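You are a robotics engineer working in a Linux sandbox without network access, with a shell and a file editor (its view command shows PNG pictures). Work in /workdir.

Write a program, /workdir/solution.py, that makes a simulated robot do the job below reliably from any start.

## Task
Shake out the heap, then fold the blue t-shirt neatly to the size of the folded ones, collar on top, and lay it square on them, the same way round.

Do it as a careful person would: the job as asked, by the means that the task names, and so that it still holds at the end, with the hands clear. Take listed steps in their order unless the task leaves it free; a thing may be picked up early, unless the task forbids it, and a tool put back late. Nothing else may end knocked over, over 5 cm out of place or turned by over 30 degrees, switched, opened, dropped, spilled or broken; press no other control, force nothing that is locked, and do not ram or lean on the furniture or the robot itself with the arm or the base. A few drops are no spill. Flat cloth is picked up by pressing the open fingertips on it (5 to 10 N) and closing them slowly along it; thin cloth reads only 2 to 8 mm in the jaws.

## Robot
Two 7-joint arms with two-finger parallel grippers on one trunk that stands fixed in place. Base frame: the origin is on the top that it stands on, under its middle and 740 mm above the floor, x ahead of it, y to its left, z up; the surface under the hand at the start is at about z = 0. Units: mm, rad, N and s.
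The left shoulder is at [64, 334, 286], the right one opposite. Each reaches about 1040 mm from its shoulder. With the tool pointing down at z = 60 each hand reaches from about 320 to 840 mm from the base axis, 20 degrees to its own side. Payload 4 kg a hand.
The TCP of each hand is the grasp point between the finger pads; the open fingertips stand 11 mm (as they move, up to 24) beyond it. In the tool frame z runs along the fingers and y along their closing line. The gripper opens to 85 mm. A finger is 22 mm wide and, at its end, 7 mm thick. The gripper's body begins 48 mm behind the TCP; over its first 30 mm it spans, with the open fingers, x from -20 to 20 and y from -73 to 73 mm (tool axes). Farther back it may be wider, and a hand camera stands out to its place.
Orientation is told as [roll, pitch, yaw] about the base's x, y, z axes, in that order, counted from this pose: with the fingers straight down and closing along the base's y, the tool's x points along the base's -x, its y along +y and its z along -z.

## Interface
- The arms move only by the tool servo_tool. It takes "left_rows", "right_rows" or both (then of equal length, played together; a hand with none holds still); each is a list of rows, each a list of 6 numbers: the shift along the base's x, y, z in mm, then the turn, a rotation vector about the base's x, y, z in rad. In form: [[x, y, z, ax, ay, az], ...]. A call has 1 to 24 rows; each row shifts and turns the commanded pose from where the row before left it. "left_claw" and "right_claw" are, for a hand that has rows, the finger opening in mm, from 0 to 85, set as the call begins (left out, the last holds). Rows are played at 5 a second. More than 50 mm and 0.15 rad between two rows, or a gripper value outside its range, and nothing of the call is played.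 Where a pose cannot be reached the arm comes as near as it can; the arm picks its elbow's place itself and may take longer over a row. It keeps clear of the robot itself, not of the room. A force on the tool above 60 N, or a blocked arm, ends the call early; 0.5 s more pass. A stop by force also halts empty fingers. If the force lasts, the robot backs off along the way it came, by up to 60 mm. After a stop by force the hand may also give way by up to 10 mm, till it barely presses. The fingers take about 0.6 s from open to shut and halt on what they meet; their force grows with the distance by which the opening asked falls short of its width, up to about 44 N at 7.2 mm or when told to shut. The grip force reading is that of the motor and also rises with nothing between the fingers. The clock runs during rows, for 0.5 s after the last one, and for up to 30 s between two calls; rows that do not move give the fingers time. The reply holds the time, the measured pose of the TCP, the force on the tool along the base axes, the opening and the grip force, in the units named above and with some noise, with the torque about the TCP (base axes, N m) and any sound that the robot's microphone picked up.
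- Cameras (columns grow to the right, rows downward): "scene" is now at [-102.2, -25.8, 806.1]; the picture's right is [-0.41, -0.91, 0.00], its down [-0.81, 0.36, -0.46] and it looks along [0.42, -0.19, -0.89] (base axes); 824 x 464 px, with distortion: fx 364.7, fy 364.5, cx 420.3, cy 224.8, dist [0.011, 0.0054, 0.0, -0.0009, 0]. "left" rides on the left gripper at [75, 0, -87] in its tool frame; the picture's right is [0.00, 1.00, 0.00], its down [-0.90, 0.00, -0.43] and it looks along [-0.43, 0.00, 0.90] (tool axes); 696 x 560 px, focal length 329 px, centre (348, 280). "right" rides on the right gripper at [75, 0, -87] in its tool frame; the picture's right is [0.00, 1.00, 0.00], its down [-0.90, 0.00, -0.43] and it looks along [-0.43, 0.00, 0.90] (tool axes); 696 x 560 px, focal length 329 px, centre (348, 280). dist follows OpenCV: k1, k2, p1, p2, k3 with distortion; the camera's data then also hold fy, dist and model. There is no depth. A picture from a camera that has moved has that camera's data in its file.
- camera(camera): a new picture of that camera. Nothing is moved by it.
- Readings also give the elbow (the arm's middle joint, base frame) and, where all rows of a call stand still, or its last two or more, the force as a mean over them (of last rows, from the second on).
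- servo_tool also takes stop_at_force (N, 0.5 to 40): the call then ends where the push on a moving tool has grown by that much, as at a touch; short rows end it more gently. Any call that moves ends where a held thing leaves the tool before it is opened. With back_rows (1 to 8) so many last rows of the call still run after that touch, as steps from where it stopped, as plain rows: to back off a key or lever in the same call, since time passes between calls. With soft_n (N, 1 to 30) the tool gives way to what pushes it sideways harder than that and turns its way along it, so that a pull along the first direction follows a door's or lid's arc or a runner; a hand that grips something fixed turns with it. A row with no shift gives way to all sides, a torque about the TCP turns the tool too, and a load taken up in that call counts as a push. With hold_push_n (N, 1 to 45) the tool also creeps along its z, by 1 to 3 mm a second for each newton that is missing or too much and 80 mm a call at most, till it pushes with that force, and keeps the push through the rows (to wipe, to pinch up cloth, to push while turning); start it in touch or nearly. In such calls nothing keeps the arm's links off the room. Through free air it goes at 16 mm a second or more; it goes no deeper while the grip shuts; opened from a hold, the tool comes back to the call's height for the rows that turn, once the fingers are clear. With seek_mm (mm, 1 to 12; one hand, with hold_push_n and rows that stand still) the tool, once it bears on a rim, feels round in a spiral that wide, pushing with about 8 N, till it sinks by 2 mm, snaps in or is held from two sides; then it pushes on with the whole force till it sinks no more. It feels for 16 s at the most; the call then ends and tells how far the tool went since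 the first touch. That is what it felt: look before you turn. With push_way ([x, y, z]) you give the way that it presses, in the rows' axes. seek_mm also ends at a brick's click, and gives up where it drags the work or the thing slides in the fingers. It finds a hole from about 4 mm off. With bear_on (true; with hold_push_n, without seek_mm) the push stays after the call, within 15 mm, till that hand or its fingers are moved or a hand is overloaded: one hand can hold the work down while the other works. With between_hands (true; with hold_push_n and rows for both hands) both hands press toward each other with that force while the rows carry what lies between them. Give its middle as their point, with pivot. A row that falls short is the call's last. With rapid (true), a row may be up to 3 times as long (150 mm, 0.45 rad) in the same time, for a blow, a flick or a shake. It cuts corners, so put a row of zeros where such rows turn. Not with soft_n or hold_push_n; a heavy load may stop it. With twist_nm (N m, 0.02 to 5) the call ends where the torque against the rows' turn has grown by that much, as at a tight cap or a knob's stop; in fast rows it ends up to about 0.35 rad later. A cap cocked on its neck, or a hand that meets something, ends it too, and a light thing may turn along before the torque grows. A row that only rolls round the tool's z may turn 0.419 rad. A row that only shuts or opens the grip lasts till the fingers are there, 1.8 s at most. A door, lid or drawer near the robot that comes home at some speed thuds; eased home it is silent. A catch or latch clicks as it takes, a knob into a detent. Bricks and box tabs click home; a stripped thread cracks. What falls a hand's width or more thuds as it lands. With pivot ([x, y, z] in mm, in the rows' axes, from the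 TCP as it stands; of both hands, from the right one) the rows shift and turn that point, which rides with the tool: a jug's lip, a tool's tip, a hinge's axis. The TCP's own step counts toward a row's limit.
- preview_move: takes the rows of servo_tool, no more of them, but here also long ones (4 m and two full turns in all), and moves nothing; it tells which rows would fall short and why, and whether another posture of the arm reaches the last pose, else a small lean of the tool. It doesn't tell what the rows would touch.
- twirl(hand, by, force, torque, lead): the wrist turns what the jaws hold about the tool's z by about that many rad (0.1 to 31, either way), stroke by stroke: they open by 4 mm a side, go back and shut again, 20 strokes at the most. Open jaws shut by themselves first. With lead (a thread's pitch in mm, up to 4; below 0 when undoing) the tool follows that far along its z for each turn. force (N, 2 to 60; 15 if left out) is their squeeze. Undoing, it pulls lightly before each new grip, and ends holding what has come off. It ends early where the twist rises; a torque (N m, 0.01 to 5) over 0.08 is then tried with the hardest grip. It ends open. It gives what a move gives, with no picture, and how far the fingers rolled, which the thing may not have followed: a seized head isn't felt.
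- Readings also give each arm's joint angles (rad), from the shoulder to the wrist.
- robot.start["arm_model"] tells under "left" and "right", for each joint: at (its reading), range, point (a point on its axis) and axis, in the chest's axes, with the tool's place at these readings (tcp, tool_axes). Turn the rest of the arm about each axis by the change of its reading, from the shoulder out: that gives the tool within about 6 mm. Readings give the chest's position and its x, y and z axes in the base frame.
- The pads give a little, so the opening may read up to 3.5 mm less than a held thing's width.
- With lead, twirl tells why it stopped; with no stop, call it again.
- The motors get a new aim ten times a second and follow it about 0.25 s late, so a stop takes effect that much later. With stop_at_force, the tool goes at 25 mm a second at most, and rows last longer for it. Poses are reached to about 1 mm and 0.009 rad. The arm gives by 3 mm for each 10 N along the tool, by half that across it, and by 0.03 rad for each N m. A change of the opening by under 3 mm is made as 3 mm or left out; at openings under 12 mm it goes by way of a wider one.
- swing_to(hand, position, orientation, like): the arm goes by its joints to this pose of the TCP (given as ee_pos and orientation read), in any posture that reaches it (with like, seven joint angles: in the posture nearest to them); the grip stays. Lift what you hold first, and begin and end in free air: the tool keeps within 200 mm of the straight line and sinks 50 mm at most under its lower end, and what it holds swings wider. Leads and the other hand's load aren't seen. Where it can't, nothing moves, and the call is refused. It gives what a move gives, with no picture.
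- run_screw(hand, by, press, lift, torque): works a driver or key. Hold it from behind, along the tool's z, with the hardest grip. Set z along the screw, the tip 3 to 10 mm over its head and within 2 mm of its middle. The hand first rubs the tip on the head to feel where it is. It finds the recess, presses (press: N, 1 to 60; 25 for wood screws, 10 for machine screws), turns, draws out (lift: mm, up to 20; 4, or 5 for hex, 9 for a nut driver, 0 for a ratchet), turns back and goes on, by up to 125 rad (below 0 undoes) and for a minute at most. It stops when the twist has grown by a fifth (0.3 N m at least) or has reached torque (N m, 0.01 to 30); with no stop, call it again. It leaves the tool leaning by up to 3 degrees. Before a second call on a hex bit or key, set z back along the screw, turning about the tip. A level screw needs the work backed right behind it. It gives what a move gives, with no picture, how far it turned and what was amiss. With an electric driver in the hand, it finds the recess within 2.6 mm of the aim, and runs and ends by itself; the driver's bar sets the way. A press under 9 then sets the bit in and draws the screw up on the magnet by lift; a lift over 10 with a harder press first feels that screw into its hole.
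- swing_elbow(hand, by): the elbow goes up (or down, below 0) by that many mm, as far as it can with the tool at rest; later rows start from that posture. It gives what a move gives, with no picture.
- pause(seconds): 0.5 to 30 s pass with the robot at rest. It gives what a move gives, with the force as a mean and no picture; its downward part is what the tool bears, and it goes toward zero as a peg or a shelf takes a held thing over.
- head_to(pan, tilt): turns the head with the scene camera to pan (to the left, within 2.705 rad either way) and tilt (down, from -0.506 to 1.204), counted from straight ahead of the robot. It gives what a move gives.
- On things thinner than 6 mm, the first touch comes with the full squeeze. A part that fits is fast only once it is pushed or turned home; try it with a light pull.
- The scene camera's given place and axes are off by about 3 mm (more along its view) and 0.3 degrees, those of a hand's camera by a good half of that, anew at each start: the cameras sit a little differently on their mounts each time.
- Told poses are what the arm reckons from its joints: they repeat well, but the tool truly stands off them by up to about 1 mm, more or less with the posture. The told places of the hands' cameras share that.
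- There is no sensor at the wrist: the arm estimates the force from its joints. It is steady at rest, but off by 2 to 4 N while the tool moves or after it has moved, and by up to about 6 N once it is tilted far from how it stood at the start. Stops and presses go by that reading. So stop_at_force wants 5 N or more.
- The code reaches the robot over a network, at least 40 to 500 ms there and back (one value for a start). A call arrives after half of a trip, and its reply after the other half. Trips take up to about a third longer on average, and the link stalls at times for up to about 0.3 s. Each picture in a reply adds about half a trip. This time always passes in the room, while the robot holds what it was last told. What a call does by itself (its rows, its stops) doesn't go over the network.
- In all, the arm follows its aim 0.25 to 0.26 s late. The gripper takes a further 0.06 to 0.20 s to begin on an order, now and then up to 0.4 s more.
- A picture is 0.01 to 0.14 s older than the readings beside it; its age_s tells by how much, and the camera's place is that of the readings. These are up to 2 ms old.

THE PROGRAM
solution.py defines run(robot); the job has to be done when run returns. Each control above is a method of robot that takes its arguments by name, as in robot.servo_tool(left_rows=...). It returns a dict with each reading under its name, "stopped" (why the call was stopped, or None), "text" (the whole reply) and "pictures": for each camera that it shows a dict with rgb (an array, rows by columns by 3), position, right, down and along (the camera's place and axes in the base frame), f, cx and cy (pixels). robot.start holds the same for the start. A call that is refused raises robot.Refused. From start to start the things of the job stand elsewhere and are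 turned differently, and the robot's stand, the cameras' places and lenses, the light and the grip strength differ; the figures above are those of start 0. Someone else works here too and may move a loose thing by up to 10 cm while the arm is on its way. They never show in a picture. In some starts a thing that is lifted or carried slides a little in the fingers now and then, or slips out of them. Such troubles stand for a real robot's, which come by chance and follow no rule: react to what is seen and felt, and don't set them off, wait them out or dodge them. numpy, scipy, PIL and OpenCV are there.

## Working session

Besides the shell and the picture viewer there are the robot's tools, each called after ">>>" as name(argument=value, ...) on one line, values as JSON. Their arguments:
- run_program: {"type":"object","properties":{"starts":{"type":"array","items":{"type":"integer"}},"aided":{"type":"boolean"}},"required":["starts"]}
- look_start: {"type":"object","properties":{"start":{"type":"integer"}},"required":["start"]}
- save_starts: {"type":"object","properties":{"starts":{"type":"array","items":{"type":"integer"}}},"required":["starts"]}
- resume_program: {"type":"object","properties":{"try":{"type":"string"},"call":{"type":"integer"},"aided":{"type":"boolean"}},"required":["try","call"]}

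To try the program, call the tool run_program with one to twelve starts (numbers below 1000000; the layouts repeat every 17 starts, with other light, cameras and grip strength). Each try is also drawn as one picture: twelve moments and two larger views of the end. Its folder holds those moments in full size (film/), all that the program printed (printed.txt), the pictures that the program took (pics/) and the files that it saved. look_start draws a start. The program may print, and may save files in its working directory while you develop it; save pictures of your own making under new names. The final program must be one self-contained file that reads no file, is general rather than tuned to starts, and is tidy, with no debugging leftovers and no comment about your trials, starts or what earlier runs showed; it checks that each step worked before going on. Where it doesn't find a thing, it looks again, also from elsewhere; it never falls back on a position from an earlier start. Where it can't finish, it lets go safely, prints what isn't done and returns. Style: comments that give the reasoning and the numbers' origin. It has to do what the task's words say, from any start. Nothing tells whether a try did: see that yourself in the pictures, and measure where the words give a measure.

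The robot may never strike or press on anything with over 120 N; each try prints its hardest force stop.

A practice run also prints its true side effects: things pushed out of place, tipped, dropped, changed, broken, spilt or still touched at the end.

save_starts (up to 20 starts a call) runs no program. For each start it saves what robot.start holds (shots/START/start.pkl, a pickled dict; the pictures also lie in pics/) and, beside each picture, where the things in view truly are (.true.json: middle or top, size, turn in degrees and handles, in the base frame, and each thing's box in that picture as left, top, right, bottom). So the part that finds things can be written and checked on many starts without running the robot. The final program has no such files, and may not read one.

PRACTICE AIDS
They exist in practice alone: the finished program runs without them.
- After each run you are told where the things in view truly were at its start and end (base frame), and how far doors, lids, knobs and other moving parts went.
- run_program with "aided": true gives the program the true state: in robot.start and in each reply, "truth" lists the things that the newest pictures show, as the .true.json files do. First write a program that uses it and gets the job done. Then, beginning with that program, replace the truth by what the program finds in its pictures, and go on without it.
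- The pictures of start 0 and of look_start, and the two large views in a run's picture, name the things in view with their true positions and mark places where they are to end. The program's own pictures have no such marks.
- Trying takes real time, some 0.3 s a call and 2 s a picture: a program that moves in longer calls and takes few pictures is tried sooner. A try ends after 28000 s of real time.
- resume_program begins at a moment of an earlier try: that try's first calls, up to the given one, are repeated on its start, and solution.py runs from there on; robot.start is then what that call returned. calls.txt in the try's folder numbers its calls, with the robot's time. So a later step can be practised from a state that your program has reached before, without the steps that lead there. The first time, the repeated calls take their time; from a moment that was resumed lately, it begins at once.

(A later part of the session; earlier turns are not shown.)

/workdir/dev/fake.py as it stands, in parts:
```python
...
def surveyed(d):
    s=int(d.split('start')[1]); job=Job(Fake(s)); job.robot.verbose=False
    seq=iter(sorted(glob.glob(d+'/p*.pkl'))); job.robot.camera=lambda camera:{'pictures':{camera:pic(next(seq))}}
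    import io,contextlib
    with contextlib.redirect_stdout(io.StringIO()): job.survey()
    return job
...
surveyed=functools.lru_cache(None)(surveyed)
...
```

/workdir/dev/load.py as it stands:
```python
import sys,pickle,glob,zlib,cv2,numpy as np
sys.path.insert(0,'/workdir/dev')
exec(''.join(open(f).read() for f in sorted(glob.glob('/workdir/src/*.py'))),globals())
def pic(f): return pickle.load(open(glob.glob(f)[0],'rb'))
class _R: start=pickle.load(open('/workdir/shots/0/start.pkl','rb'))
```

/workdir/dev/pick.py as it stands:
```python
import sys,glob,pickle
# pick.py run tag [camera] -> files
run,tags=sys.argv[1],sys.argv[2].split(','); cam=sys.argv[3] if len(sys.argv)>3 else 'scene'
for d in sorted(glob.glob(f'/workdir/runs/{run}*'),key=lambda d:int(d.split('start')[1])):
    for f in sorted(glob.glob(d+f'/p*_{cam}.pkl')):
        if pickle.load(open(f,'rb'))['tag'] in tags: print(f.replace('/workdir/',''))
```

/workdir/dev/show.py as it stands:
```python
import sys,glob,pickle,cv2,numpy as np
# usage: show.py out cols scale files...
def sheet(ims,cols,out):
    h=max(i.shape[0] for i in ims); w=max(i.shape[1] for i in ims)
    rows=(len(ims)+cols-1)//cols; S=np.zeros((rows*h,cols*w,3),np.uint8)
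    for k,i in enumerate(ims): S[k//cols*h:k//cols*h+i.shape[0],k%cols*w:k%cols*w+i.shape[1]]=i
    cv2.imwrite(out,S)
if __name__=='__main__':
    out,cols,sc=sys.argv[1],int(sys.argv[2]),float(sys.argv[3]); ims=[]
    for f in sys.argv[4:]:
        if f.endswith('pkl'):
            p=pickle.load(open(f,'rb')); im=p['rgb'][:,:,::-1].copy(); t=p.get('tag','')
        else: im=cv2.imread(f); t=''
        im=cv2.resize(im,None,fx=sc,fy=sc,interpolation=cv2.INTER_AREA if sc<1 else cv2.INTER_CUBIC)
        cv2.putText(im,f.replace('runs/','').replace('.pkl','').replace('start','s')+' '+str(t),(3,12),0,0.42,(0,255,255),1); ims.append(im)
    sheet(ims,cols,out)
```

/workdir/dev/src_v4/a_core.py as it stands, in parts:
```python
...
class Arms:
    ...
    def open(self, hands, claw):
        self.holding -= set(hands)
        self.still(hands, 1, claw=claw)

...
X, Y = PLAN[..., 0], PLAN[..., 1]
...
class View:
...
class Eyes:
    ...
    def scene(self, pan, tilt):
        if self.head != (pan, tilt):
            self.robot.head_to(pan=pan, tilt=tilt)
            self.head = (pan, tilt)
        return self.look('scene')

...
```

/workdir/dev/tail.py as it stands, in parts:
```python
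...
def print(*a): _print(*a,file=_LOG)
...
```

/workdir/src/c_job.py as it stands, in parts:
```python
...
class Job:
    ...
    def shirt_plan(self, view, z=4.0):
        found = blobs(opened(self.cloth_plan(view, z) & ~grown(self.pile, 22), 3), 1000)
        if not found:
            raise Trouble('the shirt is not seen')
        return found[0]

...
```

View /tmp/a.png

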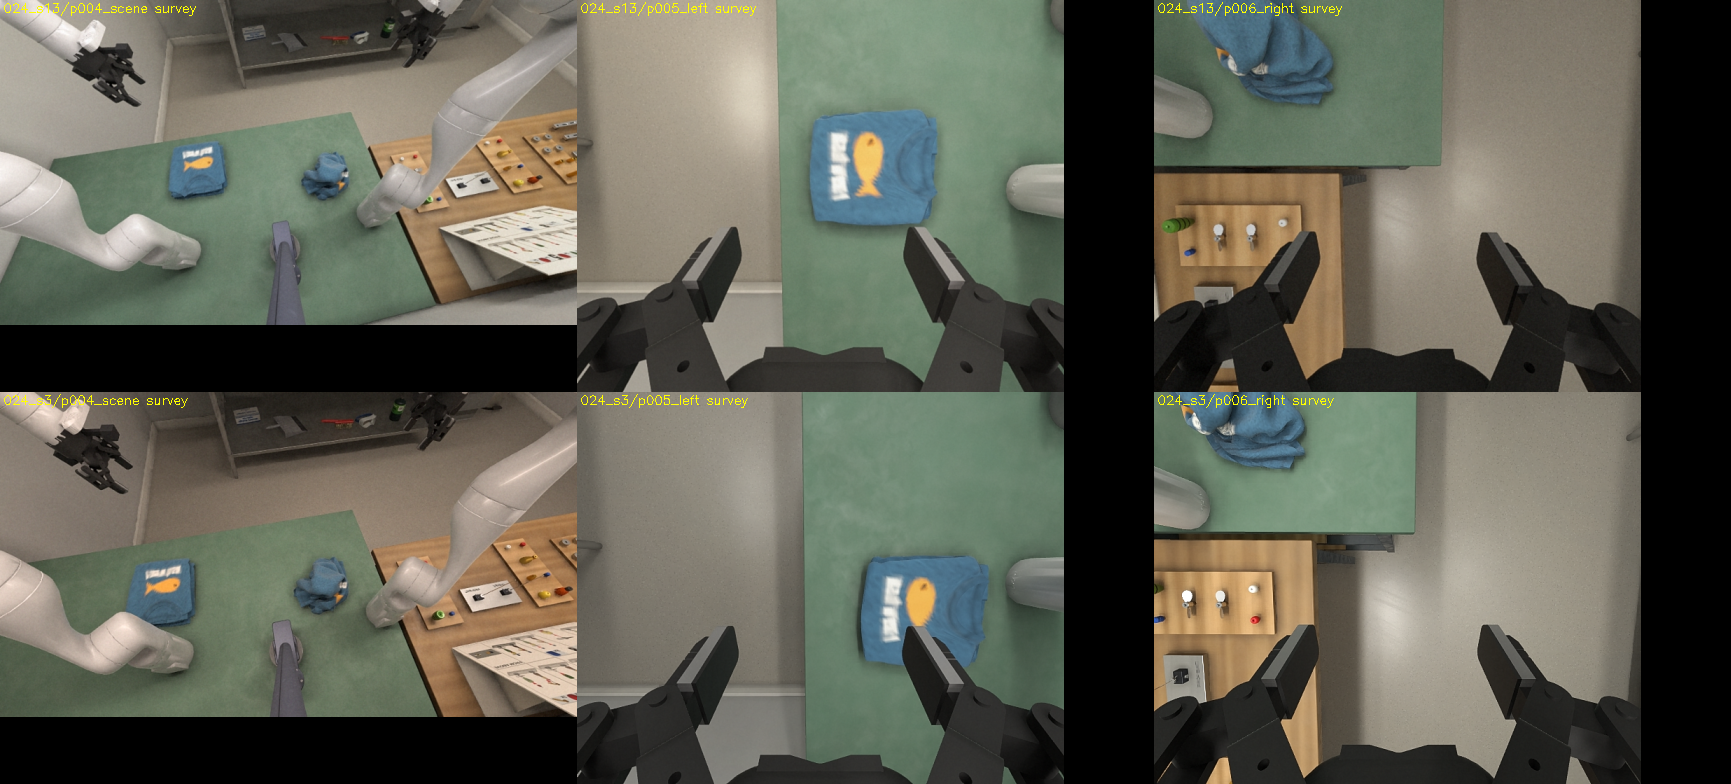

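```bash
cd /workdir && cat > /tmp/t.py <<'E'
exec(open('dev/fake.py').read())
job=surveyed('runs/024_start13'); H=job.eyes.table_hue
for a,b in ((111,112),(123,124)):
  for z in (4,10,16):
    for f,c in ((a,'left'),(b,'scene')):
        m=job.shirt_plan(View(pic(f'runs/025_start13/p{f}_{c}.pkl'),H[c]),z)
        print(f,c,z,[(int(X[m&(np.abs(Y-y)<1)].min()),int(X[m&(np.abs(Y-y)<1)].max())) for y in (0,-40,-80,-120,-200,-260) if (m&(np.abs(Y-y)<1)).any()],Y[m].min(),Y[m].max())
E
python3 /tmp/t.py; grep -h "pile \[" runs/02[234]*/log.txt; python3 - <<'E'
import json,glob
for s in range(17):
    T=json.load(open(glob.glob(f'/workdir/shots/{s}/pics/*scene.true.json')[0]))
    T=T if isinstance(T,list) else T.get('things',T)
    print(s,[(t['name'][:6],t['centre'][:2],t.get('yaw')) for t in T if 'shirt' in t['name']])
E
```

```text
111 left 4 [(308, 506), (308, 512), (310, 514), (312, 516), (320, 518), (326, 516)] -330.0 68.0
112 scene 4 [(318, 516), (312, 520), (316, 522), (318, 524), (324, 524), (330, 524)] -420.0 66.0
111 left 10 [(310, 506), (308, 512), (310, 512), (314, 514), (322, 516), (328, 516)] -328.0 66.0
112 scene 10 [(314, 510), (310, 514), (312, 518), (314, 518), (320, 520), (328, 520)] -418.0 66.0
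111 left 16 [(310, 504), (310, 510), (312, 510), (316, 514), (324, 516), (330, 514)] -324.0 64.0
112 scene 16 [(312, 506), (306, 510), (310, 512), (310, 514), (318, 514), (324, 514)] -414.0 66.0
123 left 4 [(302, 508), (304, 510), (304, 512), (306, 516)] -148.0 80.0
124 scene 4 [(308, 512), (308, 518), (310, 528), (312, 536)] -144.0 80.0
123 left 10 [(304, 506), (306, 508), (306, 512), (306, 514)] -146.0 78.0
124 scene 10 [(304, 508), (306, 514), (308, 524), (310, 530)] -144.0 78.0
123 left 16 [(304, 504), (306, 506), (306, 510), (308, 514)] -144.0 76.0
124 scene 16 [(302, 502), (302, 510), (304, 518), (306, 526)] -142.0 78.0
pile [380.7 309.1] 9.659893989562988 210.0156707763672 237.71731567382812 42.0 0.9904029416218838 [34.2 -3. ]
pile [352.6 193.3] 8.583621978759766 210.15528869628906 238.5954132080078 41.0 0.9774830150703072 [34.2 -3.1]
pile [334.  238.3] 3.3664605617523193 206.82586669921875 235.48912048339844 47.0 0.9521323618154959 [33.  -6.8]
pile [346.5 244. ] 2.2025983333587646 210.84706115722656 237.830078125 43.0 0.9218891443486018 [33.7 -7.1]
pile [374.6 290. ] 1.060911774635315 209.92767333984375 239.58995056152344 42.0 0.9863409412963947 [33.8 -8.4]
pile [329.8 203.5] -9.46232604980471 212.12911987304688 239.80259704589844 38.0 0.9273071399629755 [ 31.8 -14.7]
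pile [384.9 298.2] -4.969741821289068 206.02024841308594 234.2765350341797 51.0 0.9633958532464469 [ 31.9 -12.4]
pile [278. 387.] -1.4033418597069752e-14 218.0 252.0 25.0 0.9535394635392904 [ 35.4 -12.3]
pile [372.9 251.6] 11.309932708740236 201.29281616210938 229.21897888183594 54.0 0.9798731410073183 [33.5 -2.5]
pile [313.2 197. ] -16.26020812988284 211.67999267578125 239.4399871826172 37.0 0.8953201977940644 [ 29.6 -18.3]
pile [330.2 305.3] -12.171455383300804 216.67788696289062 244.521728515625 35.0 0.955904602545095 [ 32. -17.]
pile [331.5 231.3] -7.815284729003911 209.95147705078125 236.99037170410156 45.0 0.9882733736145138 [ 32.2 -12.8]
pile [380.6 308.9] 9.637537956237793 209.6968536376953 237.46974182128906 42.0 0.9898974280104269 [34.  -3.3]
pile [352.7 193.2] 8.583621978759766 210.34185791015625 238.5954132080078 41.0 0.9769172466290693 [34.3 -3.1]
pile [346.4 244.7] 2.2025980949401855 209.54034423828125 237.7532196044922 43.0 0.9179386493550673 [33.6 -7.2]
pile [373.9 290.7] 1.060911774635315 211.37188720703125 238.145751953125 42.0 0.9861992876758102 [34.6 -8.7]
pile [384.  297.4] -5.826339721679672 206.49949645996094 233.52279663085938 52.0 0.9627580946748269 [ 32.2 -11.8]
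pile [278. 387.] -1.4033418597069752e-14 218.0 252.0 25.0 0.9552330691542044 [ 35.4 -12.6]
pile [373.9 251.1] 10.407711029052734 202.114501953125 228.35470581054688 54.0 0.9814793769620966 [33.2 -2. ]
pile [331.5 231.4] -7.815284729003911 209.67950439453125 236.99037170410156 45.0 0.9878063439812508 [ 32.1 -13. ]
pile [380.4 309.1] 9.637537956237793 209.36203002929688 237.09771728515625 43.0 0.9903865648235509 [34.  -3.4]
pile [373.9 290. ] 1.0609116554260252 209.89065551757812 238.1087188720703 42.0 0.9863279358645582 [34.5 -8.3]
pile [278. 387.] -1.4033418597069752e-14 218.0 252.0 25.0 0.9548076349219247 [ 35.5 -12.5]
pile [373.7 251.2] 10.407711029052734 202.3152313232422 227.993408203125 54.0 0.9811764215771697 [33.2 -2. ]
0 [('blue t', [231.0, -206.0], None)]
1 [('blue t', [234.0, -219.0], None), ('folded', [348.0, 193.0], 99.0), ('folded', [337.0, 181.0], 97.0)]
2 [('blue t', [231.0, -206.0], None)]
3 [('blue t', [184.0, -169.0], None)]
4 [('blue t', [231.0, -206.0], None), ('folded', [329.0, 254.0], 85.0)]
5 [('blue t', [254.0, -202.0], None), ('folded', [376.0, 249.0], 101.0), ('folded', [365.0, 237.0], 99.0)]
6 [('blue t', [234.0, -219.0], None)]
7 [('blue t', [234.0, -219.0], None)]
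8 [('blue t', [234.0, -218.0], None)]
9 [('blue t', [254.0, -202.0], None), ('folded', [332.0, 232.0], 83.0), ('folded', [322.0, 235.0], 80.0)]
10 [('blue t', [181.0, -156.0], None)]
11 [('blue t', [254.0, -202.0], None)]
12 [('blue t', [257.0, -214.0], None)]
13 [('blue t', [234.0, -219.0], None)]
14 [('blue t', [231.0, -206.0], None)]
15 [('blue t', [257.0, -215.0], None)]
16 [('blue t', [234.0, -219.0], None), ('folded', [329.0, 203.0], 81.0), ('folded', [319.0, 208.0], 79.0)]
```

```bash
cd /workdir && BOX=200,540,120,460 Z=31 GAIN=1.6 python3 dev/top.py /tmp/a.png 3 0.7 runs/024_start13/p008_left.pkl runs/024_start0/p008_left.pkl runs/024_start5/p008_left.pkl
```

```text
(no output)
```

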